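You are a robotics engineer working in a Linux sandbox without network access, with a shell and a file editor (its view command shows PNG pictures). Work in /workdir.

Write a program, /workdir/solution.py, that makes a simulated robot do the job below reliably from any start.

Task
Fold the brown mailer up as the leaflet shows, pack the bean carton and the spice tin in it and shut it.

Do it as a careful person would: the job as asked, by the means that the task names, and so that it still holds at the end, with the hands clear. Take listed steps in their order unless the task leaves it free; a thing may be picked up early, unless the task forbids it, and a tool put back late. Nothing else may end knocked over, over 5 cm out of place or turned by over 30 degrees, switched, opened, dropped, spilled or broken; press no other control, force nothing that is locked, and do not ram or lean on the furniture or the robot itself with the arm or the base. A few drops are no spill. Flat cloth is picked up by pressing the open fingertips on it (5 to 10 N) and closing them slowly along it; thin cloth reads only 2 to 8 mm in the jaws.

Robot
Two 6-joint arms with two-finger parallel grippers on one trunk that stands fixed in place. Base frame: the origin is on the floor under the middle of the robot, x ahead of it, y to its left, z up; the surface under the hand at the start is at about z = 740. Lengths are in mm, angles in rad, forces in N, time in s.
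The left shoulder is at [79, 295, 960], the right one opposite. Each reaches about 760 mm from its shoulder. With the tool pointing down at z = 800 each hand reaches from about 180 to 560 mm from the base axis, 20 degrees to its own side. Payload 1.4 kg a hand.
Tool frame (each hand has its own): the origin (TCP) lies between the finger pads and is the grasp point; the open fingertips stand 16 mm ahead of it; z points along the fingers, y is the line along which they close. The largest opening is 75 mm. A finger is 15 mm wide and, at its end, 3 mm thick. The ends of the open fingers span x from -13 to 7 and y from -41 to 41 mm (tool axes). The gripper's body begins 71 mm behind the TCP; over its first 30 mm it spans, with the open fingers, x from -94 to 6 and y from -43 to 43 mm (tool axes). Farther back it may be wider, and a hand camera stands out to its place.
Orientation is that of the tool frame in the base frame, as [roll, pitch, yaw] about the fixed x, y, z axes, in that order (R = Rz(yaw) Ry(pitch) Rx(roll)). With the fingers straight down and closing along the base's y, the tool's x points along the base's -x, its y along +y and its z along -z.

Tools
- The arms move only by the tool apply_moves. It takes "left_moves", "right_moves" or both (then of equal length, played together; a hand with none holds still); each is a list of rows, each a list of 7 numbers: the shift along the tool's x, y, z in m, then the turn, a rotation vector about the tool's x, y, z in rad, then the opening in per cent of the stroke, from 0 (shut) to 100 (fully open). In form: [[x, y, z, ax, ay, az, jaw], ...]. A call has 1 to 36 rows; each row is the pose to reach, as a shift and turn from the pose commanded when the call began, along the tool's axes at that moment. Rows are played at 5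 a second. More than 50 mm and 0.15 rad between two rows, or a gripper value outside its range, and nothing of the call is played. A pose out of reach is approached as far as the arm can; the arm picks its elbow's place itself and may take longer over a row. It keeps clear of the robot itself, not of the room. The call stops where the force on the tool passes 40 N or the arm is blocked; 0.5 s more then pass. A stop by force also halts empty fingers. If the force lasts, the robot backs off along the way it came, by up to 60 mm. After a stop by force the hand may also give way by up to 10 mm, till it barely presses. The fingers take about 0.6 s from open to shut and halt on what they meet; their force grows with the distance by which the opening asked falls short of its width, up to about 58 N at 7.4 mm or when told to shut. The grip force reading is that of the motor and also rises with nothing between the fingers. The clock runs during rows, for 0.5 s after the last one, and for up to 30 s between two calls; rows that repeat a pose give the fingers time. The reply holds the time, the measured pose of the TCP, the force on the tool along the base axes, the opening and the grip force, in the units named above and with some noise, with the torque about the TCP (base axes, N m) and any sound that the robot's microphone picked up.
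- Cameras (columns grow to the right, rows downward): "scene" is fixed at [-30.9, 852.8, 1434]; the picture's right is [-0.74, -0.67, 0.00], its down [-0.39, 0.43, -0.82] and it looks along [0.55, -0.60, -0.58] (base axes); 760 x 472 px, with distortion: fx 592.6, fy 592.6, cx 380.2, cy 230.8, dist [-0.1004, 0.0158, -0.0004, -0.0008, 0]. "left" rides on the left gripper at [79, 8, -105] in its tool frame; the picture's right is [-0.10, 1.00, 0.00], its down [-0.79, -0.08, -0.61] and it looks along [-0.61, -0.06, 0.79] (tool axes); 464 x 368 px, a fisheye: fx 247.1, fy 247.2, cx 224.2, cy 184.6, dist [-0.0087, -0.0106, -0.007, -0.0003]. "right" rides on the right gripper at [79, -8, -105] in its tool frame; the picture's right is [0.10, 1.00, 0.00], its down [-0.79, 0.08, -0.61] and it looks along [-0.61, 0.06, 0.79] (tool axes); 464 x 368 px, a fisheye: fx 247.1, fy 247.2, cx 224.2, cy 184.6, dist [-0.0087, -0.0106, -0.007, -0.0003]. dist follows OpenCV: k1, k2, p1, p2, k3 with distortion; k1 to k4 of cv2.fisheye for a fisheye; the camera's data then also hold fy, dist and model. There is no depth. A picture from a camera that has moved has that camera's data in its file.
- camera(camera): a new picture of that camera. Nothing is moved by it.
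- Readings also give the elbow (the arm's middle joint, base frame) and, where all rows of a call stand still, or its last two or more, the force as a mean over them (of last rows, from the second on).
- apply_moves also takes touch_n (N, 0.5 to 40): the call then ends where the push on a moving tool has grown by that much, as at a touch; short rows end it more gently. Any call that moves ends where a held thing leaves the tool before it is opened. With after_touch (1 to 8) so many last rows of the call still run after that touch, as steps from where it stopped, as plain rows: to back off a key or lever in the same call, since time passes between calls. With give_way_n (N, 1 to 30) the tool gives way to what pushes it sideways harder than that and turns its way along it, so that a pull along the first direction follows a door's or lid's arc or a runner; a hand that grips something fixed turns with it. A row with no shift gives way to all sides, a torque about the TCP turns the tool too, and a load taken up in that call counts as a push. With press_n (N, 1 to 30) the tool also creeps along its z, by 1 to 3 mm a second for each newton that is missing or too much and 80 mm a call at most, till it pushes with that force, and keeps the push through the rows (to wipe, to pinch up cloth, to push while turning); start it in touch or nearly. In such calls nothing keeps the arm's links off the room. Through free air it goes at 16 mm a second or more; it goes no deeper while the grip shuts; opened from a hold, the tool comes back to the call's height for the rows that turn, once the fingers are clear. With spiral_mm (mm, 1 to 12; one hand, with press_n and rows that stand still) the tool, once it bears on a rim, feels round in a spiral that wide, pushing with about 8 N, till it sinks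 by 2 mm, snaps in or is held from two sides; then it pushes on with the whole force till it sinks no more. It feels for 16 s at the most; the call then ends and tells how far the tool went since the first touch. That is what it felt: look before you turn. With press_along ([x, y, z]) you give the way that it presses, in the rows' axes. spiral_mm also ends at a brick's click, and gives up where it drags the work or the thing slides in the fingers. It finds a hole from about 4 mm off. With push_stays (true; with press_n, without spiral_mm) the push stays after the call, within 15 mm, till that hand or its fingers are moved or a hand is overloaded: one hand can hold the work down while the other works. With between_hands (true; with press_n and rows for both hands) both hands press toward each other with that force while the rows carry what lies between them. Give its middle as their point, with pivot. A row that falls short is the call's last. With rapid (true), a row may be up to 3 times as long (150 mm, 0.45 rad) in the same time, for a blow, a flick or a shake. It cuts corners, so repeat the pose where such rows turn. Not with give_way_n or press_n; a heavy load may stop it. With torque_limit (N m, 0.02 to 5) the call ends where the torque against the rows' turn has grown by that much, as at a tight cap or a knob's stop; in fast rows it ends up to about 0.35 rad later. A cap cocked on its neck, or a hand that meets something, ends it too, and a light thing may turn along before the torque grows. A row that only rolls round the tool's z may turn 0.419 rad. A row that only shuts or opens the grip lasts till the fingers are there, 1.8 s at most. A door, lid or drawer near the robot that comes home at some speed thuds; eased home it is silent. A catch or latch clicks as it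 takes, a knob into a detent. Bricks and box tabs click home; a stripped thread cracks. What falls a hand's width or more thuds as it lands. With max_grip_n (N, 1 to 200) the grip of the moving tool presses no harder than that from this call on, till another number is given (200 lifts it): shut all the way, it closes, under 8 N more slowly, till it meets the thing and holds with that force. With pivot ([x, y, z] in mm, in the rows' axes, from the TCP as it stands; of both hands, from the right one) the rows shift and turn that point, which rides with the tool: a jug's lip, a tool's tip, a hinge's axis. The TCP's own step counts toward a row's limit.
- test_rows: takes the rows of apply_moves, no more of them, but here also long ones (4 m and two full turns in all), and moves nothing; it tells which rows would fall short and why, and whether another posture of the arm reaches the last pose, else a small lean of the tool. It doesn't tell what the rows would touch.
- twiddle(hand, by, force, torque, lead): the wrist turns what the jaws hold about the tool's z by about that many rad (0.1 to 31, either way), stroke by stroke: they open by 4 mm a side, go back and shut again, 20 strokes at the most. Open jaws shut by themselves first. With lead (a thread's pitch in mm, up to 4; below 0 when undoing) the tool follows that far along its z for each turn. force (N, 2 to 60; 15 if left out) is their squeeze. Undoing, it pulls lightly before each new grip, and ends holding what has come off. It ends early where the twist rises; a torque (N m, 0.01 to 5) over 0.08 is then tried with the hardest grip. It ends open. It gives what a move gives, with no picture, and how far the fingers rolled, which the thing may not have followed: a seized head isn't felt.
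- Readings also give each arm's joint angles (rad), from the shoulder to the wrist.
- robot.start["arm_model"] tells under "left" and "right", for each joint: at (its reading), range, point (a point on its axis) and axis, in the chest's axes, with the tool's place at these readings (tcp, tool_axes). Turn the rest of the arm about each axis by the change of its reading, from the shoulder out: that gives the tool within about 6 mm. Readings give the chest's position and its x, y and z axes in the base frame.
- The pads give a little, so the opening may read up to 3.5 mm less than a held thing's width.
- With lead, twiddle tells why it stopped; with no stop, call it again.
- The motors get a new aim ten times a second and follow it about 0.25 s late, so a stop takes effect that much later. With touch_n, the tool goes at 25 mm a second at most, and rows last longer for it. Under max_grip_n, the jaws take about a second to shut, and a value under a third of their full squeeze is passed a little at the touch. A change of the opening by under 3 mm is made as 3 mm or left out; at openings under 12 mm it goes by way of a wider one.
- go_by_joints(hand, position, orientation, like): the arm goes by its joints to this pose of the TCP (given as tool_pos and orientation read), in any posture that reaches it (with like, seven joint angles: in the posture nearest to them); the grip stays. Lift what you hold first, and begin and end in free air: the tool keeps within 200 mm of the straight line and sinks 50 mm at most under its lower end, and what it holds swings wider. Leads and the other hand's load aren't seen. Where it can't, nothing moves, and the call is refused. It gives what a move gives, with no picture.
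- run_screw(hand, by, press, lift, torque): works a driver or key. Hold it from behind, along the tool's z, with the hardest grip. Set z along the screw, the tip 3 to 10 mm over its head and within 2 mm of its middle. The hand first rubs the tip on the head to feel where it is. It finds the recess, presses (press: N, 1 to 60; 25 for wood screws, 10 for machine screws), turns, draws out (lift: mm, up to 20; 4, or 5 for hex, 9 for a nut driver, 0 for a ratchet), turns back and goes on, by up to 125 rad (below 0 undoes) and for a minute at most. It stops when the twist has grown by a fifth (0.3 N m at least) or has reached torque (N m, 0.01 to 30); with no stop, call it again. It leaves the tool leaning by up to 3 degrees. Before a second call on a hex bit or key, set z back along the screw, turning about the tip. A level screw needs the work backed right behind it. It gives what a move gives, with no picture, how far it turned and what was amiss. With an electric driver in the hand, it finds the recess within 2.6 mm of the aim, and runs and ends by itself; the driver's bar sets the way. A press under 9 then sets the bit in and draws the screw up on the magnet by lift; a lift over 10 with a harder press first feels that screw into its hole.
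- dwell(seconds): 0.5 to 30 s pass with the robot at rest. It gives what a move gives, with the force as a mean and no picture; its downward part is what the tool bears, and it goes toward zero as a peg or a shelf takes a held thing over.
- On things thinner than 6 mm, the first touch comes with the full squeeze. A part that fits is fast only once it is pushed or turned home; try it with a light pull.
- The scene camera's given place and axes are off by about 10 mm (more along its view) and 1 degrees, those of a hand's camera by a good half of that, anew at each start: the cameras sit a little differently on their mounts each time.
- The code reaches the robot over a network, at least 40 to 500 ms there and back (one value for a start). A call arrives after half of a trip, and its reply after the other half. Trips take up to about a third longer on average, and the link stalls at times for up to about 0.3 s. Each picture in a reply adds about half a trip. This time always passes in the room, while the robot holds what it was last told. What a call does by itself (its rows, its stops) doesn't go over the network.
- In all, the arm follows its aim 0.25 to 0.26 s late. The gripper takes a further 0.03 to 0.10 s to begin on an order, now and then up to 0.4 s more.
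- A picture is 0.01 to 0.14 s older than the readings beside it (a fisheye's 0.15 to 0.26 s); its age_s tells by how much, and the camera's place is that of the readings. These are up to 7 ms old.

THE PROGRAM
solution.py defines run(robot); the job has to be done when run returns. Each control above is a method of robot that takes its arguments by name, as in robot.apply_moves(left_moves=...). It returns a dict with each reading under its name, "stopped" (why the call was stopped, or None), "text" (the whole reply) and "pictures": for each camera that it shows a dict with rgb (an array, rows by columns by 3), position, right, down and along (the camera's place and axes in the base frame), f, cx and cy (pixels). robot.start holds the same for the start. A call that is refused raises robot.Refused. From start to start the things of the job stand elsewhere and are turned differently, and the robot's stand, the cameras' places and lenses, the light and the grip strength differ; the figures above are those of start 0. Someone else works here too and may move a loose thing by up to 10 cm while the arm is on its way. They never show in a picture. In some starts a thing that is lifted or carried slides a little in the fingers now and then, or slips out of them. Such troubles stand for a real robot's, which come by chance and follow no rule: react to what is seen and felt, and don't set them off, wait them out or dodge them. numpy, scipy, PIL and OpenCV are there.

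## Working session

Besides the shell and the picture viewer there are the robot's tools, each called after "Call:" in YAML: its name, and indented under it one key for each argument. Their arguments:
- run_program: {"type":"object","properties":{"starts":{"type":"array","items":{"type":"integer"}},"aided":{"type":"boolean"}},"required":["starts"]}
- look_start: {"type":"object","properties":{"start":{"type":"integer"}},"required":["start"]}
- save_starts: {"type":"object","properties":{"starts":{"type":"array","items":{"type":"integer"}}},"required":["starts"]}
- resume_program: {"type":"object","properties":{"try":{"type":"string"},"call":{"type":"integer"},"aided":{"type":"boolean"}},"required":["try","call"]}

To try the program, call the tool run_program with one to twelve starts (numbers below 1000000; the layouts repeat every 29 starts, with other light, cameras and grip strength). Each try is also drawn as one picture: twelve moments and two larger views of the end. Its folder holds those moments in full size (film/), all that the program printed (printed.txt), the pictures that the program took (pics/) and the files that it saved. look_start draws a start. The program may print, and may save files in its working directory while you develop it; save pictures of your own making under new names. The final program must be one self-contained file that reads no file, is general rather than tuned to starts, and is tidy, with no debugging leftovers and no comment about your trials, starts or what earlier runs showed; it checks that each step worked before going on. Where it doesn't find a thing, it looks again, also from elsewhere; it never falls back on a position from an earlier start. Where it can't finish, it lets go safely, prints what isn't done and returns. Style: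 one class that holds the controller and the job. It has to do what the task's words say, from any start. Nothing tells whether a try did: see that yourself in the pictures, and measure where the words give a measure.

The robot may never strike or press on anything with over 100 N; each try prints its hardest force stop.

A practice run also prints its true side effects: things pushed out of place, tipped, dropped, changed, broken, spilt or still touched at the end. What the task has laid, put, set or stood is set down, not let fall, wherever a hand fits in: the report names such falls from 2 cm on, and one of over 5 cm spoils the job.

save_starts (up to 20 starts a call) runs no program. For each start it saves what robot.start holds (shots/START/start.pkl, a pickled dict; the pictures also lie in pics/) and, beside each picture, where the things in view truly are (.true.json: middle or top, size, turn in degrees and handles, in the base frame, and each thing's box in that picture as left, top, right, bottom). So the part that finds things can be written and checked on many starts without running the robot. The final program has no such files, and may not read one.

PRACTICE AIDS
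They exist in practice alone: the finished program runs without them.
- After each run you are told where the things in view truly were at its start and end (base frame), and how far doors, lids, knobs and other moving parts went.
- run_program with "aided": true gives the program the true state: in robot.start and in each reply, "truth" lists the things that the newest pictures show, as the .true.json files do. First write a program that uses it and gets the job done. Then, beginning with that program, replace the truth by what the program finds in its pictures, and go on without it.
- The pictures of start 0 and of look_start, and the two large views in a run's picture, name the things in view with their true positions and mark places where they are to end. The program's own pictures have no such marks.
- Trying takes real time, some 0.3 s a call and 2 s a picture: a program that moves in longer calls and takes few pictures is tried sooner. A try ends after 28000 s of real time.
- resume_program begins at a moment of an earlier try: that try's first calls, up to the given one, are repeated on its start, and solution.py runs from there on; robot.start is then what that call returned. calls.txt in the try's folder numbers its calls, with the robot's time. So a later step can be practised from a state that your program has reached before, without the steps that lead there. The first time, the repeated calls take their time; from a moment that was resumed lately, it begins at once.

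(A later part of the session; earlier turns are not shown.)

Call:
run_program:
  starts: [120,121,122,123,124,125,126,127,128,129,130,131]

```text
start 120: the program ran to its end; ended at 1762 s after 996 calls; force stops 0; side effects: none; picture: runs/149_start120/film.png
truly, at the start (base frame, mm): brown mailer middle [310.0, -58.0, 741.0], turned -135.0 degrees; bean carton middle [241.0, 250.0, 751.0], turned -81.0 degrees; brown mailer inside top [312.0, -61.0, 743.0], turned -135.0 degrees; spice tin middle [321.0, -505.0, 749.0], turned 67.0 degrees; brown mailer front wall middle [242.0, 10.0, 741.0], turned to 0.0 degrees (shut 90.0, open 0.0); brown mailer left front ear middle [334.0, 99.0, 741.0], turned to -0.0 degrees (shut 90.0, open 0.0); brown mailer right lid wing middle [360.0, -276.0, 741.0], turned to 0.0 degrees (shut 90.0, open 0.0); brown mailer left outer wall middle [407.0, 39.0, 741.0], turned to 0.0 degrees (shut 90.0, open 0.0); brown mailer right front ear middle [153.0, -81.0, 741.0], turned to -0.0 degrees (shut 90.0, open 0.0); brown mailer right back ear middle [285.0, -215.0, 741.0], turned to 0.0 degrees (shut 90.0, open 0.0); brown mailer back wall middle [377.0, -126.0, 741.0], turned to -0.0 degrees (shut 90.0, open 0.0); brown mailer right outer wall middle [212.0, -155.0, 741.0], turned to 0.0 degrees (shut 90.0, open 0.0); brown mailer left wall top middle [434.0, 65.0, 741.0], turned to 0.0 degrees (shut 90.0, open 0.0); brown mailer lid middle [443.0, -192.0, 741.0], turned to -0.0 degrees (shut 90.0, open 0.0); brown mailer left back ear middle [466.0, -35.0, 741.0], turned to 0.0 degrees (shut 90.0, open 0.0); brown mailer right wall top middle [185.0, -181.0, 741.0], turned to 0.0 degrees (shut 90.0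, open 0.0)
truly, at the end (base frame, mm): brown mailer right wall top middle [454.0, -117.0, 810.0], turned to 88.9 degrees (shut 90.0, open 0.0); brown mailer left wall top middle [413.0, 79.0, 810.0], turned to 88.7 degrees (shut 90.0, open 0.0); brown mailer right outer wall middle [455.0, -120.0, 776.0], turned to 89.6 degrees (shut 90.0, open 0.0); brown mailer right lid wing middle [453.0, -109.0, 782.0], turned to 89.1 degrees (shut 90.0, open 0.0); brown mailer right inner wall middle [453.0, -113.0, 776.0], turned to 90.5 degrees (shut 90.0, open 0.0); brown mailer left outer wall middle [413.0, 82.0, 776.0], turned to 89.6 degrees (shut 90.0, open 0.0); leaflet middle [611.0, 270.0, 873.0], turned -72.0 degrees; brown mailer left inner wall middle [414.0, 75.0, 776.0], turned to 90.7 degrees (shut 90.0, open 0.0); brown mailer left lid wing middle [416.0, 72.0, 782.0], turned to 89.1 degrees (shut 90.0, open 0.0); brown mailer front wall middle [373.0, -31.0, 775.0], turned to 89.3 degrees (shut 90.0, open 0.0); brown mailer lid middle [434.0, -19.0, 807.0], turned to 91.2 degrees (shut 90.0, open 0.0)
truly, parts that move: brown mailer front wall turns from 90 (shut) to 0 (open) degrees: 0 at the start, 0 to 156.5 on the way, 89.3 at the end; brown mailer left front ear turns from 90 (shut) to 0 (open) degrees: -0 at the start, -62.6 to 149.1 on the way, 89.5 at the end; brown mailer right lid wing turns from 90 (shut) to 0 (open) degrees: 0 at the start, -0.1 to 162.1 on the way, 89.1 at the end; brown mailer left outer wall turns from 90 (shut) to 0 (open) degrees: 0 at the start, 0 to 90.4 on the way, 89.6 at the end; brown mailer right front ear turns from 90 (shut) to 0 (open) degrees: -0 at the start, -62.6 to 151.8 on the way, 89.5 at the end; brown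 mailer right back ear turns from 90 (shut) to 0 (open) degrees: 0 at the start, -21.4 to 160.2 on the way, 89.6 at the end; brown mailer back wall turns from 90 (shut) to 0 (open) degrees: -0 at the start, -0 to 146.6 on the way, 91.1 at the end; brown mailer right outer wall turns from 90 (shut) to 0 (open) degrees: 0 at the start, 0 to 90.4 on the way, 89.6 at the end

start 121: the program ran to its end; ended at 1931 s after 1044 calls; force stops 1, the hardest at 47 N; side effects: none; picture: runs/149_start121/film.png
truly, at the start (base frame, mm): brown mailer middle [339.0, -140.0, 741.0], turned -113.0 degrees; bean carton middle [251.0, 302.0, 751.0], turned 144.0 degrees; brown mailer inside top [342.0, -142.0, 743.0], turned -113.0 degrees; spice tin middle [360.0, -519.0, 749.0], turned -138.0 degrees; brown mailer right outer wall middle [284.0, -266.0, 741.0], turned to 0.0 degrees (shut 90.0, open 0.0); brown mailer right wall top middle [270.0, -301.0, 741.0], turned to 0.0 degrees (shut 90.0, open 0.0); brown mailer right back ear middle [375.0, -294.0, 741.0], turned to 0.0 degrees (shut 90.0, open 0.0); brown mailer right inner wall middle [255.0, -334.0, 741.0], turned to 0.0 degrees (shut 90.0, open 0.0); brown mailer right front ear middle [202.0, -220.0, 741.0], turned to -0.0 degrees (shut 90.0, open 0.0); brown mailer back wall middle [427.0, -178.0, 741.0], turned to -0.0 degrees (shut 90.0, open 0.0); brown mailer front wall middle [251.0, -102.0, 741.0], turned to 0.0 degrees (shut 90.0, open 0.0); brown mailer right lid wing middle [467.0, -323.0, 741.0], turned to 0.0 degrees (shut 90.0, open 0.0); brown mailer lid middle [513.0, -215.0, 741.0], turned to -0.0 degrees (shut 90.0, open 0.0); brown mailer left outer wall middle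 [393.0, -14.0, 741.0], turned to 0.0 degrees (shut 90.0, open 0.0); brown mailer left back ear middle [476.0, -60.0, 741.0], turned to 0.0 degrees (shut 90.0, open 0.0); brown mailer left front ear middle [303.0, 14.0, 741.0], turned to -0.0 degrees (shut 90.0, open 0.0)
truly, at the end (base frame, mm): brown mailer right wall top middle [401.0, -107.0, 810.0], turned to 90.3 degrees (shut 90.0, open 0.0); brown mailer left wall top middle [387.0, 93.0, 810.0], turned to 86.6 degrees (shut 90.0, open 0.0); brown mailer right outer wall middle [401.0, -110.0, 776.0], turned to 89.6 degrees (shut 90.0, open 0.0); brown mailer left outer wall middle [387.0, 96.0, 776.0], turned to 89.6 degrees (shut 90.0, open 0.0); brown mailer right lid wing middle [401.0, -99.0, 782.0], turned to 89.1 degrees (shut 90.0, open 0.0); brown mailer right inner wall middle [401.0, -103.0, 776.0], turned to 89.1 degrees (shut 90.0, open 0.0); brown mailer left inner wall middle [387.0, 89.0, 776.0], turned to 92.7 degrees (shut 90.0, open 0.0); brown mailer left lid wing middle [388.0, 85.0, 782.0], turned to 89.2 degrees (shut 90.0, open 0.0); leaflet middle [658.0, 260.0, 873.0], turned -89.0 degrees; brown mailer lid middle [394.0, -7.0, 807.0], turned to 91.1 degrees (shut 90.0, open 0.0); brown mailer front wall middle [332.0, -11.0, 775.0], turned to 89.3 degrees (shut 90.0, open 0.0); brown mailer tuck flap middle [335.0, -11.0, 774.0], turned to 88.5 degrees (shut 90.0, open 0.0); brown mailer back wall middle [455.0, -3.0, 776.0], turned to 91.1 degrees (shut 90.0, open 0.0)
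truly, parts that move: brown mailer right outer wall turns from 90 (shut) to 0 (open) degrees: 0 at the start, 0 to 90.4 on the way, 89.6 at the end; brown mailer right wall top turns from 90 (shut) to 0 (open) degrees: 0 at the start, -0.2 to 99.7 on the way, 90.3 at the end; brown mailer right back ear turns from 90 (shut) to 0 (open) degrees: 0 at the start, -29.4 to 170.7 on the way, 89.6 at the end; brown mailer right inner wall turns from 90 (shut) to 0 (open) degrees: 0 at the start, -1.6 to 99.4 on the way, 89.1 at the end; brown mailer right front ear turns from 90 (shut) to 0 (open) degrees: -0 at the start, -46.3 to 143.9 on the way, 89.5 at the end; brown mailer back wall turns from 90 (shut) to 0 (open) degrees: -0 at the start, -0 to 149.5 on the way, 91.1 at the end; brown mailer front wall turns from 90 (shut) to 0 (open) degrees: 0 at the start, 0 to 152 on the way, 89.3 at the end; brown mailer right lid wing turns from 90 (shut) to 0 (open) degrees: 0 at the start, 0 to 161.7 on the way, 89.1 at the end
Trouble: the spice tin has slipped from the fingers
Trouble: stopped in row 2 (right hand): the force on the tool passed its limit at 47 N (the readings are from after the stop); the commanded pose is now the measured one

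start 122: the program ran to its end; ended at 2035 s after 1036 calls; force stops 0; side effects: none; picture: runs/149_start122/film.png
truly, at the start (base frame, mm): brown mailer middle [379.0, -6.0, 741.0], turned -115.0 degrees; bean carton middle [376.0, 330.0, 751.0], turned 113.0 degrees; brown mailer inside top [383.0, -8.0, 743.0], turned -115.0 degrees; spice tin middle [373.0, -347.0, 749.0], turned -134.0 degrees; brown mailer right outer wall middle [321.0, -130.0, 741.0], turned to 0.0 degrees (shut 90.0, open 0.0); brown mailer right wall top middle [305.0, -164.0, 741.0], turned to 0.0 degrees (shut 90.0, open 0.0); brown mailer right inner wall middle [289.0, -198.0, 741.0], turned to 0.0 degrees (shut 90.0, open 0.0); brown mailer right front ear middle [240.0, -81.0, 741.0], turned to -0.0 degrees (shut 90.0, open 0.0); brown mailer right back ear middle [410.0, -161.0, 741.0], turned to 0.0 degrees (shut 90.0, open 0.0); brown mailer front wall middle [293.0, 35.0, 741.0], turned to 0.0 degrees (shut 90.0, open 0.0); brown mailer back wall middle [466.0, -47.0, 741.0], turned to -0.0 degrees (shut 90.0, open 0.0); brown mailer left front ear middle [348.0, 150.0, 741.0], turned to -0.0 degrees (shut 90.0, open 0.0); brown mailer right lid wing middle [501.0, -193.0, 741.0], turned to 0.0 degrees (shut 90.0, open 0.0); brown mailer left outer wall middle [437.0, 119.0, 741.0], turned to 0.0 degrees (shut 90.0, open 0.0); brown mailer left wall top middle [453.0, 152.0, 741.0], turned to 0.0 degrees (shut 90.0, open 0.0); brown mailer lid middle [550.0, -86.0, 741.0], turned to -0.0 degrees (shut 90.0, open 0.0)
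truly, at the end (base frame, mm): brown mailer right wall top middle [454.0, -119.0, 810.0], turned to 88.6 degrees (shut 90.0, open 0.0); brown mailer right outer wall middle [455.0, -123.0, 776.0], turned to 89.6 degrees (shut 90.0, open 0.0); brown mailer left wall top middle [420.0, 78.0, 810.0], turned to 87.9 degrees (shut 90.0, open 0.0); brown mailer right lid wing middle [453.0, -112.0, 782.0], turned to 89.1 degrees (shut 90.0, open 0.0); brown mailer right inner wall middle [453.0, -116.0, 776.0], turned to 90.8 degrees (shut 90.0, open 0.0); brown mailer left outer wall middle [419.0, 81.0, 776.0], turned to 89.6 degrees (shut 90.0, open 0.0); brown mailer left inner wall middle [421.0, 74.0, 776.0], turned to 91.5 degrees (shut 90.0, open 0.0); brown mailer left lid wing middle [422.0, 71.0, 782.0], turned to 89.1 degrees (shut 90.0, open 0.0); brown mailer front wall middle [376.0, -31.0, 775.0], turned to 89.2 degrees (shut 90.0, open 0.0); brown mailer lid middle [437.0, -21.0, 807.0], turned to 91.1 degrees (shut 90.0, open 0.0)
truly, parts that move: brown mailer right outer wall turns from 90 (shut) to 0 (open) degrees: 0 at the start, 0 to 90.4 on the way, 89.6 at the end; brown mailer right wall top turns from 90 (shut) to 0 (open) degrees: 0 at the start, 0 to 98.5 on the way, 88.6 at the end; brown mailer right inner wall turns from 90 (shut) to 0 (open) degrees: 0 at the start, -1.4 to 109.4 on the way, 90.8 at the end; brown mailer right front ear turns from 90 (shut) to 0 (open) degrees: -0 at the start, -59.7 to 147.4 on the way, 89.5 at the end; brown mailer right back ear turns from 90 (shut) to 0 (open) degrees: 0 at the start, -22.7 to 168.1 on the way, 89.5 at the end; brown mailer front wall turns from 90 (shut) to 0 (open) degrees: 0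 at the start, 0 to 155.8 on the way, 89.2 at the end; brown mailer back wall turns from 90 (shut) to 0 (open) degrees: -0 at the start, -0 to 146.7 on the way, 91.1 at the end; brown mailer left front ear turns from 90 (shut) to 0 (open) degrees: -0 at the start, -59.7 to 148.8 on the way, 89.5 at the end

start 123: the program ran to its end; ended at 1853 s after 977 calls; force stops 1, the hardest at 40 N; side effects: none; picture: runs/149_start123/film.png
truly, at the start (base frame, mm): brown mailer middle [434.0, -118.0, 741.0], turned 38.0 degrees; bean carton middle [415.0, 255.0, 751.0], turned -23.0 degrees; brown mailer inside top [432.0, -114.0, 743.0], turned 38.0 degrees; spice tin middle [481.0, -424.0, 749.0], turned 86.0 degrees; brown mailer tuck flap middle [262.0, 103.0, 741.0], turned to -0.0 degrees (shut 90.0, open 0.0); brown mailer lid middle [318.0, 32.0, 741.0], turned to -0.0 degrees (shut 90.0, open 0.0); brown mailer left lid wing middle [225.0, -40.0, 741.0], turned to 0.0 degrees (shut 90.0, open 0.0); brown mailer back wall middle [375.0, -42.0, 741.0], turned to -0.0 degrees (shut 90.0, open 0.0); brown mailer right lid wing middle [410.0, 104.0, 741.0], turned to 0.0 degrees (shut 90.0, open 0.0); brown mailer left back ear middle [276.0, -122.0, 741.0], turned to 0.0 degrees (shut 90.0, open 0.0); brown mailer right back ear middle [477.0, 35.0, 741.0], turned to 0.0 degrees (shut 90.0, open 0.0); brown mailer left outer wall middle [326.0, -202.0, 741.0], turned to 0.0 degrees (shut 90.0, open 0.0); brown mailer left wall top middle [296.0, -225.0, 741.0], turned to 0.0 degrees (shut 90.0, open 0.0); brown mailer right outer wall middle [543.0, -33.0, 741.0], turned to 0.0 degrees (shut 90.0, open 0.0); brown mailer left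 inner wall middle [267.0, -248.0, 741.0], turned to 0.0 degrees (shut 90.0, open 0.0); brown mailer right wall top middle [572.0, -10.0, 741.0], turned to 0.0 degrees (shut 90.0, open 0.0)
truly, at the end (base frame, mm): brown mailer right wall top middle [424.0, -111.0, 810.0], turned to 83.7 degrees (shut 90.0, open 0.0); brown mailer left wall top middle [406.0, 89.0, 810.0], turned to 88.1 degrees (shut 90.0, open 0.0); brown mailer right outer wall middle [424.0, -114.0, 776.0], turned to 89.6 degrees (shut 90.0, open 0.0); brown mailer right inner wall middle [424.0, -107.0, 777.0], turned to 95.6 degrees (shut 90.0, open 0.0); brown mailer right lid wing middle [424.0, -103.0, 782.0], turned to 89.2 degrees (shut 90.0, open 0.0); brown mailer left outer wall middle [406.0, 92.0, 776.0], turned to 89.6 degrees (shut 90.0, open 0.0); brown mailer left inner wall middle [406.0, 85.0, 776.0], turned to 91.3 degrees (shut 90.0, open 0.0); brown mailer left lid wing middle [407.0, 81.0, 782.0], turned to 89.1 degrees (shut 90.0, open 0.0); brown mailer front wall middle [353.0, -17.0, 775.0], turned to 89.2 degrees (shut 90.0, open 0.0); brown mailer tuck flap middle [356.0, -16.0, 774.0], turned to 88.6 degrees (shut 90.0, open 0.0); brown mailer lid middle [415.0, -11.0, 807.0], turned to 91.1 degrees (shut 90.0, open 0.0); brown mailer back wall middle [476.0, -6.0, 776.0], turned to 91.1 degrees (shut 90.0, open 0.0)
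truly, parts that move: brown mailer tuck flap turns from 90 (shut) to 0 (open) degrees: -0 at the start, -1.4 to 136.1 on the way, 88.6 at the end; brown mailer lid turns from 90 (shut) to 0 (open) degrees: -0 at the start, -27.7 to 91.1 on the way, 91.1 at the end; brown mailer left lid wing turns from 90 (shut) to 0 (open) degrees: 0 at the start, 0 to 172 on the way, 89.1 at the end; brown mailer back wall turns from 90 (shut) to 0 (open) degrees: -0 at the start, -1.8 to 151.3 on the way, 91.1 at the end; brown mailer right lid wing turns from 90 (shut) to 0 (open) degrees: 0 at the start, -2.5 to 163.4 on the way, 89.2 at the end; brown mailer left back ear turns from 90 (shut) to 0 (open) degrees: 0 at the start, -37.3 to 163.5 on the way, 89.6 at the end; brown mailer right back ear turns from 90 (shut) to 0 (open) degrees: 0 at the start, -37.3 to 162.5 on the way, 89.6 at the end; brown mailer left outer wall turns from 90 (shut) to 0 (open) degrees: 0 at the start, 0 to 90.4 on the way, 89.6 at the end
Trouble: stopped in row 5 (left hand): the force on the tool passed its limit at 40 N (the readings are from after the stop); the commanded pose is now the measured one

start 124: the program ran to its end; ended at 2021 s after 1039 calls; force stops 1, the hardest at 40 N; side effects: none; picture: runs/149_start124/film.png
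truly, at the start (base frame, mm): brown mailer middle [312.0, -36.0, 741.0], turned -122.0 degrees; bean carton middle [300.0, 313.0, 751.0], turned 116.0 degrees; brown mailer inside top [315.0, -38.0, 743.0], turned -122.0 degrees; spice tin middle [247.0, -379.0, 749.0], turned -42.0 degrees; brown mailer right back ear middle [323.0, -194.0, 741.0], turned to 0.0 degrees (shut 90.0, open 0.0); brown mailer right lid wing middle [410.0, -237.0, 741.0], turned to 0.0 degrees (shut 90.0, open 0.0); brown mailer left front ear middle [300.0, 122.0, 741.0], turned to -0.0 degrees (shut 90.0, open 0.0); brown mailer back wall middle [393.0, -87.0, 741.0], turned to -0.0 degrees (shut 90.0, open 0.0); brown mailer right outer wall middle [238.0, -153.0, 741.0], turned to 0.0 degrees (shut 90.0, open 0.0); brown mailer left outer wall middle [385.0, 80.0, 741.0], turned to 0.0 degrees (shut 90.0, open 0.0); brown mailer lid middle [472.0, -137.0, 741.0], turned to -0.0 degrees (shut 90.0, open 0.0); brown mailer left wall top middle [405.0, 112.0, 741.0], turned to 0.0 degrees (shut 90.0, open 0.0); brown mailer right wall top middle [218.0, -184.0, 741.0], turned to 0.0 degrees (shut 90.0, open 0.0); brown mailer left inner wall middle [425.0, 143.0, 741.0], turned to 0.0 degrees (shut 90.0, open 0.0); brown mailer right inner wall middle [199.0, -215.0, 741.0], turned to 0.0 degrees (shut 90.0, open 0.0); brown mailer front wall middle [231.0, 14.0, 741.0], turned to 0.0 degrees (shut 90.0, open 0.0)
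truly, at the end (base frame, mm): brown mailer right wall top middle [456.0, -114.0, 810.0], turned to 88.8 degrees (shut 90.0, open 0.0); brown mailer left wall top middle [420.0, 83.0, 810.0], turned to 88.5 degrees (shut 90.0, open 0.0); brown mailer right outer wall middle [457.0, -117.0, 776.0], turned to 89.6 degrees (shut 90.0, open 0.0); brown mailer right lid wing middle [456.0, -106.0, 782.0], turned to 89.1 degrees (shut 90.0, open 0.0); brown mailer right inner wall middle [456.0, -110.0, 776.0], turned to 90.6 degrees (shut 90.0, open 0.0); brown mailer left outer wall middle [419.0, 86.0, 776.0], turned to 89.6 degrees (shut 90.0, open 0.0); brown mailer left inner wall middle [420.0, 79.0, 776.0], turned to 90.9 degrees (shut 90.0, open 0.0); brown mailer left lid wing middle [422.0, 76.0, 782.0], turned to 89.1 degrees (shut 90.0, open 0.0); brown mailer front wall middle [377.0, -27.0, 775.0], turned to 89.2 degrees (shut 90.0, open 0.0); brown mailer tuck flap middle [380.0, -26.0, 774.0], turned to 88.6 degrees (shut 90.0, open 0.0); brown mailer lid middle [438.0, -15.0, 807.0], turned to 91.1 degrees (shut 90.0, open 0.0); brown mailer back wall middle [498.0, -4.0, 776.0], turned to 91.1 degrees (shut 90.0, open 0.0); leaflet middle [724.0, 258.0, 873.0], turned -88.0 degrees
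truly, parts that move: brown mailer right back ear turns from 90 (shut) to 0 (open) degrees: 0 at the start, -28 to 167.9 on the way, 89.6 at the end; brown mailer right lid wing turns from 90 (shut) to 0 (open) degrees: 0 at the start, 0 to 159.5 on the way, 89.1 at the end; brown mailer left front ear turns from 90 (shut) to 0 (open) degrees: -0 at the start, -60.9 to 148.5 on the way, 89.5 at the end; brown mailer back wall turns from 90 (shut) to 0 (open) degrees: -0 at the start, -0.1 to 148.8 on the way, 91.1 at the end; brown mailer right outer wall turns from 90 (shut) to 0 (open) degrees: 0 at the start, 0 to 90.4 on the way, 89.6 at the end; brown mailer left outer wall turns from 90 (shut) to 0 (open) degrees: 0 at the start, 0 to 90.4 on the way, 89.6 at the end; brown mailer lid turns from 90 (shut) to 0 (open) degrees: -0 at the start, -27 to 91.1 on the way, 91.1 at the end; brown mailer left wall top turns from 90 (shut) to 0 (open) degrees: 0 at the start, 0 to 92.7 on the way, 88.5 at the end
Trouble: stopped in row 4 (left hand): the force on the tool passed its limit at 40 N (the readings are from after the stop); the commanded pose is now the measured one

start 125: the program ran to its end; ended at 1567 s after 921 calls; force stops 0; side effects: none; picture: runs/149_start125/film.png
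truly, at the start (base frame, mm): brown mailer middle [408.0, -14.0, 741.0], turned -131.0 degrees; bean carton middle [278.0, 271.0, 751.0], turned -124.0 degrees; brown mailer inside top [411.0, -17.0, 743.0], turned -131.0 degrees; spice tin middle [318.0, -381.0, 749.0], turned -120.0 degrees; brown mailer right back ear middle [395.0, -172.0, 741.0], turned to 0.0 degrees (shut 90.0, open 0.0); brown mailer right wall top middle [293.0, -146.0, 741.0], turned to 0.0 degrees (shut 90.0, open 0.0); brown mailer right outer wall middle [318.0, -118.0, 741.0], turned to 0.0 degrees (shut 90.0, open 0.0); brown mailer right inner wall middle [269.0, -173.0, 741.0], turned to 0.0 degrees (shut 90.0, open 0.0); brown mailer front wall middle [337.0, 49.0, 741.0], turned to 0.0 degrees (shut 90.0, open 0.0); brown mailer left front ear middle [422.0, 144.0, 741.0], turned to -0.0 degrees (shut 90.0, open 0.0); brown mailer right lid wing middle [474.0, -228.0, 741.0], turned to 0.0 degrees (shut 90.0, open 0.0); brown mailer right front ear middle [253.0, -48.0, 741.0], turned to -0.0 degrees (shut 90.0, open 0.0); brown mailer back wall middle [480.0, -77.0, 741.0], turned to -0.0 degrees (shut 90.0, open 0.0); brown mailer left outer wall middle [499.0, 89.0, 741.0], turned to 0.0 degrees (shut 90.0, open 0.0); brown mailer lid middle [551.0, -139.0, 741.0], turned to -0.0 degrees (shut 90.0, open 0.0); brown mailer left wall top middle [524.0, 117.0, 741.0], turned to 0.0 degrees (shut 90.0, open 0.0)
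truly, at the end (base frame, mm): brown mailer right wall top middle [432.0, -111.0, 810.0], turned to 88.4 degrees (shut 90.0, open 0.0); brown mailer right outer wall middle [432.0, -115.0, 776.0], turned to 89.6 degrees (shut 90.0, open 0.0); brown mailer left wall top middle [428.0, 89.0, 810.0], turned to 87.8 degrees (shut 90.0, open 0.0); brown mailer right inner wall middle [432.0, -108.0, 776.0], turned to 91.0 degrees (shut 90.0, open 0.0); brown mailer right lid wing middle [433.0, -104.0, 782.0], turned to 89.1 degrees (shut 90.0, open 0.0); brown mailer left outer wall middle [428.0, 92.0, 776.0], turned to 89.6 degrees (shut 90.0, open 0.0); brown mailer left inner wall middle [428.0, 85.0, 776.0], turned to 91.6 degrees (shut 90.0, open 0.0); brown mailer left lid wing middle [428.0, 81.0, 782.0], turned to 89.1 degrees (shut 90.0, open 0.0); brown mailer front wall middle [368.0, -13.0, 775.0], turned to 89.2 degrees (shut 90.0, open 0.0); brown mailer lid middle [430.0, -11.0, 807.0], turned to 91.1 degrees (shut 90.0, open 0.0)
truly, parts that move: brown mailer right back ear turns from 90 (shut) to 0 (open) degrees: 0 at the start, -28.7 to 160.7 on the way, 89.6 at the end; brown mailer right wall top turns from 90 (shut) to 0 (open) degrees: 0 at the start, -0.2 to 99.8 on the way, 88.4 at the end; brown mailer right outer wall turns from 90 (shut) to 0 (open) degrees: 0 at the start, 0 to 90.4 on the way, 89.6 at the end; brown mailer right inner wall turns from 90 (shut) to 0 (open) degrees: 0 at the start, -1.3 to 109.8 on the way, 91 at the end; brown mailer front wall turns from 90 (shut) to 0 (open) degrees: 0 at the start, 0 to 156.2 on the way, 89.2 at the end; brown mailer left front ear turns from 90 (shut) to 0 (open) degrees: -0 at the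 start, -61.1 to 149.2 on the way, 89.5 at the end; brown mailer right lid wing turns from 90 (shut) to 0 (open) degrees: 0 at the start, -0.1 to 159.8 on the way, 89.1 at the end; brown mailer right front ear turns from 90 (shut) to 0 (open) degrees: -0 at the start, -61.1 to 148.7 on the way, 89.5 at the end

start 126: the program ran to its end; ended at 1958 s after 1110 calls; force stops 1, the hardest at 41 N; side effects: none; picture: runs/149_start126/film.png
truly, at the start (base frame, mm): brown mailer middle [448.0, -29.0, 741.0], turned -91.0 degrees; bean carton middle [463.0, 359.0, 751.0], turned 25.0 degrees; brown mailer inside top [452.0, -29.0, 743.0], turned -91.0 degrees; spice tin middle [606.0, -336.0, 749.0], turned -38.0 degrees; brown mailer left front ear middle [356.0, 99.0, 741.0], turned to -0.0 degrees (shut 90.0, open 0.0); brown mailer left outer wall middle [450.0, 108.0, 741.0], turned to 0.0 degrees (shut 90.0, open 0.0); brown mailer left wall top middle [451.0, 146.0, 741.0], turned to 0.0 degrees (shut 90.0, open 0.0); brown mailer front wall middle [353.0, -28.0, 741.0], turned to 0.0 degrees (shut 90.0, open 0.0); brown mailer left inner wall middle [451.0, 182.0, 741.0], turned to 0.0 degrees (shut 90.0, open 0.0); brown mailer left back ear middle [544.0, 97.0, 741.0], turned to 0.0 degrees (shut 90.0, open 0.0); brown mailer right front ear middle [353.0, -156.0, 741.0], turned to -0.0 degrees (shut 90.0, open 0.0); brown mailer back wall middle [544.0, -30.0, 741.0], turned to -0.0 degrees (shut 90.0, open 0.0); brown mailer right outer wall middle [447.0, -167.0, 741.0], turned to 0.0 degrees (shut 90.0, open 0.0); brown mailer right inner wall middle [446.0, -241.0, 741.0], turned to 0.0 degrees (shut 90.0, open 0.0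); brown mailer left lid wing middle [640.0, 86.0, 741.0], turned to 0.0 degrees (shut 90.0, open 0.0); brown mailer right wall top middle [446.0, -204.0, 741.0], turned to 0.0 degrees (shut 90.0, open 0.0)
truly, at the end (base frame, mm): brown mailer right wall top middle [431.0, -103.0, 809.0], turned to 91.2 degrees (shut 90.0, open 0.0); brown mailer left wall top middle [420.0, 98.0, 810.0], turned to 88.2 degrees (shut 90.0, open 0.0); brown mailer right outer wall middle [431.0, -106.0, 776.0], turned to 89.6 degrees (shut 90.0, open 0.0); brown mailer left outer wall middle [420.0, 101.0, 776.0], turned to 89.6 degrees (shut 90.0, open 0.0); brown mailer right inner wall middle [430.0, -99.0, 776.0], turned to 88.2 degrees (shut 90.0, open 0.0); brown mailer right lid wing middle [431.0, -95.0, 782.0], turned to 89.1 degrees (shut 90.0, open 0.0); brown mailer left inner wall middle [420.0, 94.0, 776.0], turned to 91.2 degrees (shut 90.0, open 0.0); brown mailer left lid wing middle [421.0, 90.0, 782.0], turned to 89.1 degrees (shut 90.0, open 0.0); brown mailer front wall middle [364.0, -6.0, 775.0], turned to 89.4 degrees (shut 90.0, open 0.0); brown mailer lid middle [426.0, -3.0, 807.0], turned to 91.2 degrees (shut 90.0, open 0.0)
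truly, parts that move: brown mailer left front ear turns from 90 (shut) to 0 (open) degrees: -0 at the start, -63.6 to 148.7 on the way, 89.5 at the end; brown mailer left outer wall turns from 90 (shut) to 0 (open) degrees: 0 at the start, 0 to 90.5 on the way, 89.6 at the end; brown mailer left wall top turns from 90 (shut) to 0 (open) degrees: 0 at the start, -0.2 to 92.7 on the way, 88.2 at the end; brown mailer front wall turns from 90 (shut) to 0 (open) degrees: 0 at the start, 0 to 156.9 on the way, 89.4 at the end; brown mailer left inner wall turns from 90 (shut) to 0 (open) degrees: 0 at the start, -1 to 110.6 on the way, 91.2 at the end; brown mailer left back ear turns from 90 (shut) to 0 (open) degrees: 0 at the start, -27.7 to 167 on the way, 89.6 at the end; brown mailer right front ear turns from 90 (shut) to 0 (open) degrees: -0 at the start, -63.6 to 145.4 on the way, 89.5 at the end; brown mailer back wall turns from 90 (shut) to 0 (open) degrees: -0 at the start, -0 to 148.7 on the way, 91 at the end
Trouble: stopped in row 2 (right hand): the force on the tool passed its limit at 41 N (the readings are from after the stop); the commanded pose is now the measured one

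start 127: the program ran to its end; ended at 1869 s after 1036 calls; force stops 1, the hardest at 40 N; side effects: none; picture: runs/149_start127/film.png
truly, at the start (base frame, mm): brown mailer middle [444.0, -24.0, 741.0], turned -114.0 degrees; bean carton middle [392.0, 382.0, 751.0], turned -158.0 degrees; brown mailer inside top [448.0, -26.0, 743.0], turned -114.0 degrees; spice tin middle [427.0, -406.0, 749.0], turned 76.0 degrees; brown mailer right wall top middle [372.0, -184.0, 741.0], turned to 0.0 degrees (shut 90.0, open 0.0); brown mailer right inner wall middle [357.0, -217.0, 741.0], turned to 0.0 degrees (shut 90.0, open 0.0); brown mailer right outer wall middle [387.0, -150.0, 741.0], turned to 0.0 degrees (shut 90.0, open 0.0); brown mailer right front ear middle [306.0, -101.0, 741.0], turned to -0.0 degrees (shut 90.0, open 0.0); brown mailer left front ear middle [411.0, 131.0, 741.0], turned to -0.0 degrees (shut 90.0, open 0.0); brown mailer front wall middle [358.0, 15.0, 741.0], turned to 0.0 degrees (shut 90.0, open 0.0); brown mailer right back ear middle [477.0, -179.0, 741.0], turned to 0.0 degrees (shut 90.0, open 0.0); brown mailer left outer wall middle [501.0, 101.0, 741.0], turned to 0.0 degrees (shut 90.0, open 0.0); brown mailer left wall top middle [517.0, 135.0, 741.0], turned to 0.0 degrees (shut 90.0, open 0.0); brown mailer back wall middle [531.0, -64.0, 741.0], turned to -0.0 degrees (shut 90.0, open 0.0); brown mailer right lid wing middle [569.0, -210.0, 741.0], turned to 0.0 degrees (shut 90.0, open 0.0); brown mailer left inner wall middle [532.0, 168.0, 741.0], turned to 0.0 degrees (shut 90.0, open 0.0)
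truly, at the end (base frame, mm): brown mailer middle [432.0, -3.0, 741.0], turned -87.0 degrees; bean carton middle [447.0, 25.0, 754.0], turned 92.0 degrees; spice tin middle [434.0, -58.0, 752.0], turned 2.0 degrees; brown mailer right wall top middle [436.0, -103.0, 810.0], turned to 89.6 degrees (shut 90.0, open 0.0); brown mailer left wall top middle [427.0, 97.0, 810.0], turned to 87.8 degrees (shut 90.0, open 0.0); brown mailer right lid wing middle [433.0, -96.0, 793.0], turned to 88.9 degrees (shut 90.0, open 0.0); brown mailer right outer wall middle [436.0, -107.0, 776.0], turned to 89.6 degrees (shut 90.0, open 0.0); brown mailer left lid wing middle [425.0, 89.0, 793.0], turned to 89.2 degrees (shut 90.0, open 0.0); brown mailer left outer wall middle [427.0, 100.0, 776.0], turned to 89.6 degrees (shut 90.0, open 0.0); brown mailer tuck flap middle [373.0, -6.0, 795.0], turned to 97.2 degrees (shut 90.0, open 0.0); brown mailer lid middle [433.0, -3.0, 818.0], turned to 81.2 degrees (shut 90.0, open 0.0); brown mailer front wall middle [370.0, -6.0, 775.0], turned to 89.4 degrees (shut 90.0, open 0.0)
truly, parts that move: brown mailer right wall top turns from 90 (shut) to 0 (open) degrees: 0 at the start, 0 to 99.8 on the way, 89.6 at the end; brown mailer right inner wall turns from 90 (shut) to 0 (open) degrees: 0 at the start, -1.3 to 107.9 on the way, 89.8 at the end; brown mailer right outer wall turns from 90 (shut) to 0 (open) degrees: 0 at the start, 0 to 90.4 on the way, 89.6 at the end; brown mailer right front ear turns from 90 (shut) to 0 (open) degrees: -0 at the start, -64.6 to 146.9 on the way, 89.5 at the end; brown mailer left front ear turns from 90 (shut) to 0 (open) degrees: -0 at the start, -64.6 to 152.4 on the way, 89.5 at the end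; brown mailer front wall turns from 90 (shut) to 0 (open) degrees: 0 at the start, 0 to 157.3 on the way, 89.4 at the end; brown mailer right back ear turns from 90 (shut) to 0 (open) degrees: 0 at the start, -25.7 to 165.6 on the way, 89.5 at the end; brown mailer left outer wall turns from 90 (shut) to 0 (open) degrees: 0 at the start, 0 to 90.4 on the way, 89.6 at the end
Trouble: stopped in row 2 (right hand): the force on the tool passed its limit at 40 N (the readings are from after the stop); the commanded pose is now the measured one

start 128: the program ran to its end; ended at 1920 s after 1031 calls; force stops 0; side effects: none; picture: runs/149_start128/film.png
truly, at the start (base frame, mm): brown mailer middle [376.0, -12.0, 741.0], turned -94.0 degrees; bean carton middle [499.0, 350.0, 751.0], turned -21.0 degrees; brown mailer inside top [380.0, -13.0, 743.0], turned -94.0 degrees; spice tin middle [559.0, -252.0, 749.0], turned -167.0 degrees; brown mailer left front ear middle [291.0, 122.0, 741.0], turned to -0.0 degrees (shut 90.0, open 0.0); brown mailer left outer wall middle [386.0, 125.0, 741.0], turned to 0.0 degrees (shut 90.0, open 0.0); brown mailer left wall top middle [388.0, 162.0, 741.0], turned to 0.0 degrees (shut 90.0, open 0.0); brown mailer left inner wall middle [391.0, 199.0, 741.0], turned to 0.0 degrees (shut 90.0, open 0.0); brown mailer front wall middle [281.0, -6.0, 741.0], turned to 0.0 degrees (shut 90.0, open 0.0); brown mailer left back ear middle [479.0, 108.0, 741.0], turned to 0.0 degrees (shut 90.0, open 0.0); brown mailer back wall middle [472.0, -19.0, 741.0], turned to -0.0 degrees (shut 90.0, open 0.0); brown mailer right front ear middle [273.0, -133.0, 741.0], turned to -0.0 degrees (shut 90.0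, open 0.0); brown mailer left lid wing middle [574.0, 92.0, 741.0], turned to 0.0 degrees (shut 90.0, open 0.0); brown mailer right inner wall middle [361.0, -223.0, 741.0], turned to 0.0 degrees (shut 90.0, open 0.0); brown mailer right outer wall middle [367.0, -149.0, 741.0], turned to 0.0 degrees (shut 90.0, open 0.0); brown mailer lid middle [565.0, -25.0, 741.0], turned to -0.0 degrees (shut 90.0, open 0.0)
truly, at the end (base frame, mm): brown mailer right wall top middle [441.0, -130.0, 810.0], turned to 88.6 degrees (shut 90.0, open 0.0); brown mailer right outer wall middle [442.0, -133.0, 776.0], turned to 89.6 degrees (shut 90.0, open 0.0); brown mailer right lid wing middle [441.0, -122.0, 782.0], turned to 89.1 degrees (shut 90.0, open 0.0); brown mailer right inner wall middle [441.0, -126.0, 776.0], turned to 90.8 degrees (shut 90.0, open 0.0); brown mailer left wall top middle [403.0, 67.0, 810.0], turned to 87.2 degrees (shut 90.0, open 0.0); brown mailer left outer wall middle [402.0, 70.0, 776.0], turned to 89.6 degrees (shut 90.0, open 0.0); brown mailer left inner wall middle [403.0, 63.0, 776.0], turned to 92.2 degrees (shut 90.0, open 0.0); brown mailer left lid wing middle [405.0, 59.0, 782.0], turned to 89.1 degrees (shut 90.0, open 0.0); brown mailer front wall middle [361.0, -44.0, 775.0], turned to 89.2 degrees (shut 90.0, open 0.0); brown mailer lid middle [422.0, -32.0, 807.0], turned to 91.1 degrees (shut 90.0, open 0.0); brown mailer back wall middle [482.0, -20.0, 776.0], turned to 91.1 degrees (shut 90.0, open 0.0)
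truly, parts that move: brown mailer left front ear turns from 90 (shut) to 0 (open) degrees: -0 at the start, -52.6 to 150.2 on the way, 89.5 at the end; brown mailer left outer wall turns from 90 (shut) to 0 (open) degrees: 0 at the start, 0 to 90.5 on the way, 89.6 at the end; brown mailer left wall top turns from 90 (shut) to 0 (open) degrees: 0 at the start, 0 to 88.9 on the way, 87.2 at the end; brown mailer left inner wall turns from 90 (shut) to 0 (open) degrees: 0 at the start, -0.9 to 117.9 on the way, 92.2 at the end; brown mailer front wall turns from 90 (shut) to 0 (open) degrees: 0 at the start, 0 to 153.8 on the way, 89.2 at the end; brown mailer left back ear turns from 90 (shut) to 0 (open) degrees: 0 at the start, -18 to 158.2 on the way, 89.6 at the end; brown mailer back wall turns from 90 (shut) to 0 (open) degrees: -0 at the start, -0 to 144.8 on the way, 91.1 at the end; brown mailer right front ear turns from 90 (shut) to 0 (open) degrees: -0 at the start, -52.6 to 145.8 on the way, 89.5 at the end

start 129: the program ran to its end; ended at 1637 s after 931 calls; force stops 0; side effects: none; picture: runs/149_start129/film.png
truly, at the start (base frame, mm): brown mailer middle [454.0, -59.0, 741.0], turned 146.0 degrees; bean carton middle [461.0, 280.0, 751.0], turned 44.0 degrees; brown mailer inside top [451.0, -63.0, 743.0], turned 146.0 degrees; spice tin middle [470.0, -418.0, 749.0], turned -92.0 degrees; brown mailer right lid wing middle [250.0, -152.0, 741.0], turned to 0.0 degrees (shut 90.0, open 0.0); brown mailer lid middle [348.0, -217.0, 741.0], turned to -0.0 degrees (shut 90.0, open 0.0); brown mailer right back ear middle [295.0, -67.0, 741.0], turned to 0.0 degrees (shut 90.0, open 0.0); brown mailer back wall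 middle [400.0, -139.0, 741.0], turned to -0.0 degrees (shut 90.0, open 0.0); brown mailer tuck flap middle [298.0, -292.0, 741.0], turned to -0.0 degrees (shut 90.0, open 0.0); brown mailer right outer wall middle [339.0, 17.0, 741.0], turned to -0.0 degrees (shut 90.0, open 0.0); brown mailer right wall top middle [308.0, 38.0, 741.0], turned to 0.0 degrees (shut 90.0, open 0.0); brown mailer left lid wing middle [446.0, -283.0, 741.0], turned to 0.0 degrees (shut 90.0, open 0.0); brown mailer right inner wall middle [278.0, 58.0, 741.0], turned to 0.0 degrees (shut 90.0, open 0.0); brown mailer left back ear middle [507.0, -209.0, 741.0], turned to 0.0 degrees (shut 90.0, open 0.0); brown mailer right front ear middle [400.0, 90.0, 741.0], turned to -0.0 degrees (shut 90.0, open 0.0); brown mailer left outer wall middle [568.0, -136.0, 741.0], turned to 0.0 degrees (shut 90.0, open 0.0)
truly, at the end (base frame, mm): brown mailer right wall top middle [438.0, -147.0, 810.0], turned to 90.1 degrees (shut 90.0, open 0.0); brown mailer right outer wall middle [439.0, -150.0, 776.0], turned to 89.6 degrees (shut 90.0, open 0.0); brown mailer right lid wing middle [438.0, -139.0, 782.0], turned to 89.1 degrees (shut 90.0, open 0.0); brown mailer right inner wall middle [438.0, -143.0, 776.0], turned to 89.3 degrees (shut 90.0, open 0.0); brown mailer left wall top middle [408.0, 51.0, 810.0], turned to 89.1 degrees (shut 90.0, open 0.0); brown mailer front wall middle [362.0, -57.0, 775.0], turned to 89.2 degrees (shut 90.0, open 0.0); brown mailer tuck flap middle [365.0, -57.0, 774.0], turned to 88.6 degrees (shut 90.0, open 0.0); brown mailer lid middle [423.0, -48.0, 807.0], turned to 91.1 degrees (shut 90.0, open 0.0); brown mailer left outer wall middle [408.0,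 55.0, 776.0], turned to 89.6 degrees (shut 90.0, open 0.0); brown mailer left inner wall middle [409.0, 48.0, 776.0], turned to 90.3 degrees (shut 90.0, open 0.0); brown mailer left lid wing middle [410.0, 44.0, 782.0], turned to 89.1 degrees (shut 90.0, open 0.0); brown mailer back wall middle [483.0, -39.0, 776.0], turned to 91.1 degrees (shut 90.0, open 0.0)
truly, parts that move: brown mailer right lid wing turns from 90 (shut) to 0 (open) degrees: 0 at the start, 0 to 160.6 on the way, 89.1 at the end; brown mailer lid turns from 90 (shut) to 0 (open) degrees: -0 at the start, -30.8 to 91.1 on the way, 91.1 at the end; brown mailer right back ear turns from 90 (shut) to 0 (open) degrees: 0 at the start, -26.3 to 163.5 on the way, 89.6 at the end; brown mailer back wall turns from 90 (shut) to 0 (open) degrees: -0 at the start, -0 to 148.2 on the way, 91.1 at the end; brown mailer tuck flap turns from 90 (shut) to 0 (open) degrees: -0 at the start, -1.4 to 141.2 on the way, 88.6 at the end; brown mailer right outer wall turns from 90 (shut) to 0 (open) degrees: -0 at the start, -0 to 90.4 on the way, 89.6 at the end; brown mailer right wall top turns from 90 (shut) to 0 (open) degrees: 0 at the start, -0.1 to 99.8 on the way, 90.1 at the end; brown mailer left lid wing turns from 90 (shut) to 0 (open) degrees: 0 at the start, 0 to 172 on the way, 89.1 at the end

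start 130: the program ran to its end; ended at 1761 s after 1036 calls; force stops 0; side effects: none; picture: runs/149_start130/film.png
truly, at the start (base frame, mm): brown mailer middle [397.0, 64.0, 741.0], turned -98.0 degrees; bean carton middle [527.0, 349.0, 751.0], turned 158.0 degrees; brown mailer inside top [401.0, 63.0, 743.0], turned -98.0 degrees; spice tin middle [325.0, -392.0, 749.0], turned -168.0 degrees; brown mailer right inner wall middle [366.0, -146.0, 741.0], turned to 0.0 degrees (shut 90.0, open 0.0); brown mailer right wall top middle [371.0, -109.0, 741.0], turned to 0.0 degrees (shut 90.0, open 0.0); brown mailer right front ear middle [285.0, -49.0, 741.0], turned to -0.0 degrees (shut 90.0, open 0.0); brown mailer right outer wall middle [377.0, -72.0, 741.0], turned to 0.0 degrees (shut 90.0, open 0.0); brown mailer right back ear middle [471.0, -76.0, 741.0], turned to 0.0 degrees (shut 90.0, open 0.0); brown mailer front wall middle [303.0, 78.0, 741.0], turned to 0.0 degrees (shut 90.0, open 0.0); brown mailer left inner wall middle [428.0, 273.0, 741.0], turned to 0.0 degrees (shut 90.0, open 0.0); brown mailer left front ear middle [322.0, 204.0, 741.0], turned to -0.0 degrees (shut 90.0, open 0.0); brown mailer left wall top middle [422.0, 237.0, 741.0], turned to 0.0 degrees (shut 90.0, open 0.0); brown mailer back wall middle [491.0, 50.0, 741.0], turned to -0.0 degrees (shut 90.0, open 0.0); brown mailer right lid wing middle [568.0, -80.0, 741.0], turned to 0.0 degrees (shut 90.0, open 0.0); brown mailer left outer wall middle [417.0, 200.0, 741.0], turned to 0.0 degrees (shut 90.0, open 0.0)
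truly, at the end (base frame, mm): brown mailer right wall top middle [439.0, -140.0, 810.0], turned to 89.9 degrees (shut 90.0, open 0.0); brown mailer right outer wall middle [440.0, -143.0, 776.0], turned to 89.6 degrees (shut 90.0, open 0.0); brown mailer right lid wing middle [438.0, -132.0, 787.0], turned to 89.0 degrees (shut 90.0, open 0.0); brown mailer left wall top middle [417.0, 60.0, 810.0], turned to 87.7 degrees (shut 90.0, open 0.0); brown mailer tuck flap middle [370.0, -47.0, 784.0], turned to 92.6 degrees (shut 90.0, open 0.0); brown mailer left outer wall middle [416.0, 63.0, 776.0], turned to 89.6 degrees (shut 90.0, open 0.0); brown mailer front wall middle [367.0, -47.0, 775.0], turned to 89.4 degrees (shut 90.0, open 0.0); brown mailer left lid wing middle [417.0, 52.0, 787.0], turned to 89.2 degrees (shut 90.0, open 0.0); brown mailer left inner wall middle [417.0, 56.0, 776.0], turned to 91.7 degrees (shut 90.0, open 0.0); brown mailer lid middle [429.0, -40.0, 812.0], turned to 86.9 degrees (shut 90.0, open 0.0)
truly, parts that move: brown mailer right inner wall turns from 90 (shut) to 0 (open) degrees: 0 at the start, -1.4 to 99.2 on the way, 89.5 at the end; brown mailer right wall top turns from 90 (shut) to 0 (open) degrees: 0 at the start, 0 to 99.7 on the way, 89.9 at the end; brown mailer right front ear turns from 90 (shut) to 0 (open) degrees: -0 at the start, -61.8 to 147.4 on the way, 89.5 at the end; brown mailer right outer wall turns from 90 (shut) to 0 (open) degrees: 0 at the start, 0 to 90.4 on the way, 89.6 at the end; brown mailer right back ear turns from 90 (shut) to 0 (open) degrees: 0 at the start, -28.5 to 165.1 on the way, 89.6 at the end; brown mailer front wall turns from 90 (shut) to 0 (open) degrees: 0 at the start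, 0 to 156.3 on the way, 89.4 at the end; brown mailer left inner wall turns from 90 (shut) to 0 (open) degrees: 0 at the start, -0.9 to 113 on the way, 91.7 at the end; brown mailer left front ear turns from 90 (shut) to 0 (open) degrees: -0 at the start, -61.8 to 147.4 on the way, 89.5 at the end

start 131: the program ran to its end; ended at 1804 s after 967 calls; force stops 0; side effects: none; picture: runs/149_start131/film.png
truly, at the start (base frame, mm): brown mailer middle [433.0, -171.0, 741.0], turned -79.0 degrees; bean carton middle [387.0, 136.0, 751.0], turned 78.0 degrees; brown mailer inside top [437.0, -170.0, 743.0], turned -79.0 degrees; spice tin middle [257.0, -449.0, 749.0], turned 115.0 degrees; brown mailer right front ear middle [365.0, -314.0, 741.0], turned to -0.0 degrees (shut 90.0, open 0.0); brown mailer left front ear middle [317.0, -64.0, 741.0], turned to -0.0 degrees (shut 90.0, open 0.0); brown mailer right outer wall middle [460.0, -306.0, 741.0], turned to 0.0 degrees (shut 90.0, open 0.0); brown mailer front wall middle [340.0, -189.0, 741.0], turned to 0.0 degrees (shut 90.0, open 0.0); brown mailer right wall top middle [467.0, -343.0, 741.0], turned to 0.0 degrees (shut 90.0, open 0.0); brown mailer left wall top middle [400.0, 1.0, 741.0], turned to 0.0 degrees (shut 90.0, open 0.0); brown mailer left outer wall middle [407.0, -36.0, 741.0], turned to 0.0 degrees (shut 90.0, open 0.0); brown mailer left inner wall middle [393.0, 37.0, 741.0], turned to 0.0 degrees (shut 90.0, open 0.0); brown mailer right inner wall middle [474.0, -379.0, 741.0], turned to 0.0 degrees (shut 90.0, open 0.0); brown mailer right back ear middle [550.0, -278.0, 741.0], turned to 0.0 degrees (shut 90.0, open 0.0); brown mailer left back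 ear middle [502.0, -28.0, 741.0], turned to 0.0 degrees (shut 90.0, open 0.0); brown mailer back wall middle [527.0, -153.0, 741.0], turned to -0.0 degrees (shut 90.0, open 0.0)
truly, at the end (base frame, mm): brown mailer right wall top middle [424.0, -106.0, 810.0], turned to 90.2 degrees (shut 90.0, open 0.0); brown mailer left wall top middle [409.0, 94.0, 810.0], turned to 88.7 degrees (shut 90.0, open 0.0); brown mailer right outer wall middle [424.0, -110.0, 776.0], turned to 89.6 degrees (shut 90.0, open 0.0); brown mailer right lid wing middle [424.0, -98.0, 782.0], turned to 89.1 degrees (shut 90.0, open 0.0); brown mailer right inner wall middle [424.0, -102.0, 776.0], turned to 89.2 degrees (shut 90.0, open 0.0); brown mailer left outer wall middle [409.0, 97.0, 776.0], turned to 89.6 degrees (shut 90.0, open 0.0); brown mailer left inner wall middle [410.0, 90.0, 776.0], turned to 90.7 degrees (shut 90.0, open 0.0); brown mailer left lid wing middle [411.0, 86.0, 782.0], turned to 89.2 degrees (shut 90.0, open 0.0); brown mailer front wall middle [355.0, -11.0, 775.0], turned to 89.2 degrees (shut 90.0, open 0.0); brown mailer tuck flap middle [358.0, -11.0, 774.0], turned to 88.6 degrees (shut 90.0, open 0.0); brown mailer lid middle [417.0, -6.0, 807.0], turned to 91.1 degrees (shut 90.0, open 0.0)
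truly, parts that move: brown mailer right front ear turns from 90 (shut) to 0 (open) degrees: -0 at the start, -61.9 to 151.3 on the way, 89.5 at the end; brown mailer left front ear turns from 90 (shut) to 0 (open) degrees: -0 at the start, -61.9 to 149.3 on the way, 89.5 at the end; brown mailer right outer wall turns from 90 (shut) to 0 (open) degrees: 0 at the start, 0 to 90.4 on the way, 89.6 at the end; brown mailer front wall turns from 90 (shut) to 0 (open) degrees: 0 at the start, 0 to 156.4 on the way, 89.2 at the end; brown mailer right wall top turns from 90 (shut) to 0 (open) degrees: 0 at the start, 0 to 99.8 on the way, 90.2 at the end; brown mailer left wall top turns from 90 (shut) to 0 (open) degrees: 0 at the start, 0 to 92.1 on the way, 88.7 at the end; brown mailer left outer wall turns from 90 (shut) to 0 (open) degrees: 0 at the start, 0 to 90.4 on the way, 89.6 at the end; brown mailer left inner wall turns from 90 (shut) to 0 (open) degrees: 0 at the start, -0.9 to 109.8 on the way, 90.7 at the end
```

```bash
cd /workdir; ls runs/149_start127 runs/149_start127/film; tail -70 runs/149_start127/calls.txt | cut -c1-200 | head -75; cat runs/149_start127/printed.txt
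```

```text
runs/149_start127:
calls.txt
film
film.png
pics
printed.txt
solution.py

runs/149_start127/film:
00_0s.png
01_52s.png
02_117s.png
03_183s.png
04_283s.png
05_440s.png
06_688s.png
07_853s.png
08_1051s.png
09_1297s.png
10_1599s.png
11_1869s.png
967 1747.2 s apply_moves
968 1748.3 s apply_moves
969 1749.5 s dwell
970 1749.7 s camera
971 1752.3 s apply_moves
972 1753.4 s apply_moves
973 1754.7 s dwell
974 1754.8 s camera
975 1759.5 s apply_moves
976 1763.3 s apply_moves
977 1764.8 s apply_moves
978 1766.1 s apply_moves
979 1767.4 s apply_moves
980 1768.5 s apply_moves
981 1769.6 s apply_moves
982 1770.7 s apply_moves
983 1771.8 s apply_moves
984 1773.5 s apply_moves
985 1775.6 s apply_moves
986 1776.9 s apply_moves
987 1780.8 s apply_moves
988 1784.3 s apply_moves
989 1785.4 s apply_moves
990 1786.6 s dwell
991 1786.8 s camera
992 1789.4 s apply_moves
993 1790.5 s apply_moves
994 1791.6 s dwell
995 1791.8 s camera
996 1796.5 s apply_moves
997 1800.2 s apply_moves
998 1801.3 s apply_moves
999 1802.5 s dwell
1000 1802.6 s camera
1001 1805.3 s apply_moves
1002 1806.4 s apply_moves
1003 1807.5 s dwell
1004 1807.7 s camera
1005 1812.4 s apply_moves
1006 1816.1 s apply_moves
1007 1817.4 s apply_moves
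1008 1818.7 s apply_moves
1009 1820.0 s apply_moves
1010 1821.1 s apply_moves
1011 1822.2 s apply_moves
1012 1823.2 s apply_moves
1013 1824.3 s apply_moves
1014 1826.0 s apply_moves
1015 1828.1 s apply_moves
1016 1829.4 s apply_moves
1017 1833.3 s apply_moves
1018 1836.8 s apply_moves
1019 1837.9 s apply_moves
1020 1839.1 s dwell
1021 1839.3 s camera
1022 1841.9 s apply_moves
1023 1843.0 s apply_moves
1024 1844.2 s dwell
1025 1844.3 s camera
1026 1849.0 s apply_moves
1027 1852.7 s apply_moves
1028 1853.8 s apply_moves
1029 1854.9 s dwell
1030 1855.1 s camera
1031 1857.7 s apply_moves
1032 1858.8 s apply_moves
1033 1860.0 s dwell
1034 1860.1 s camera
1035 1864.8 s apply_moves
1036 1869.0 s apply_moves
Trouble: stopped in row 2 (right hand): the force on the tool passed its limit at 40 N (the readings are from after the stop); the commanded pose is now the measured one
```

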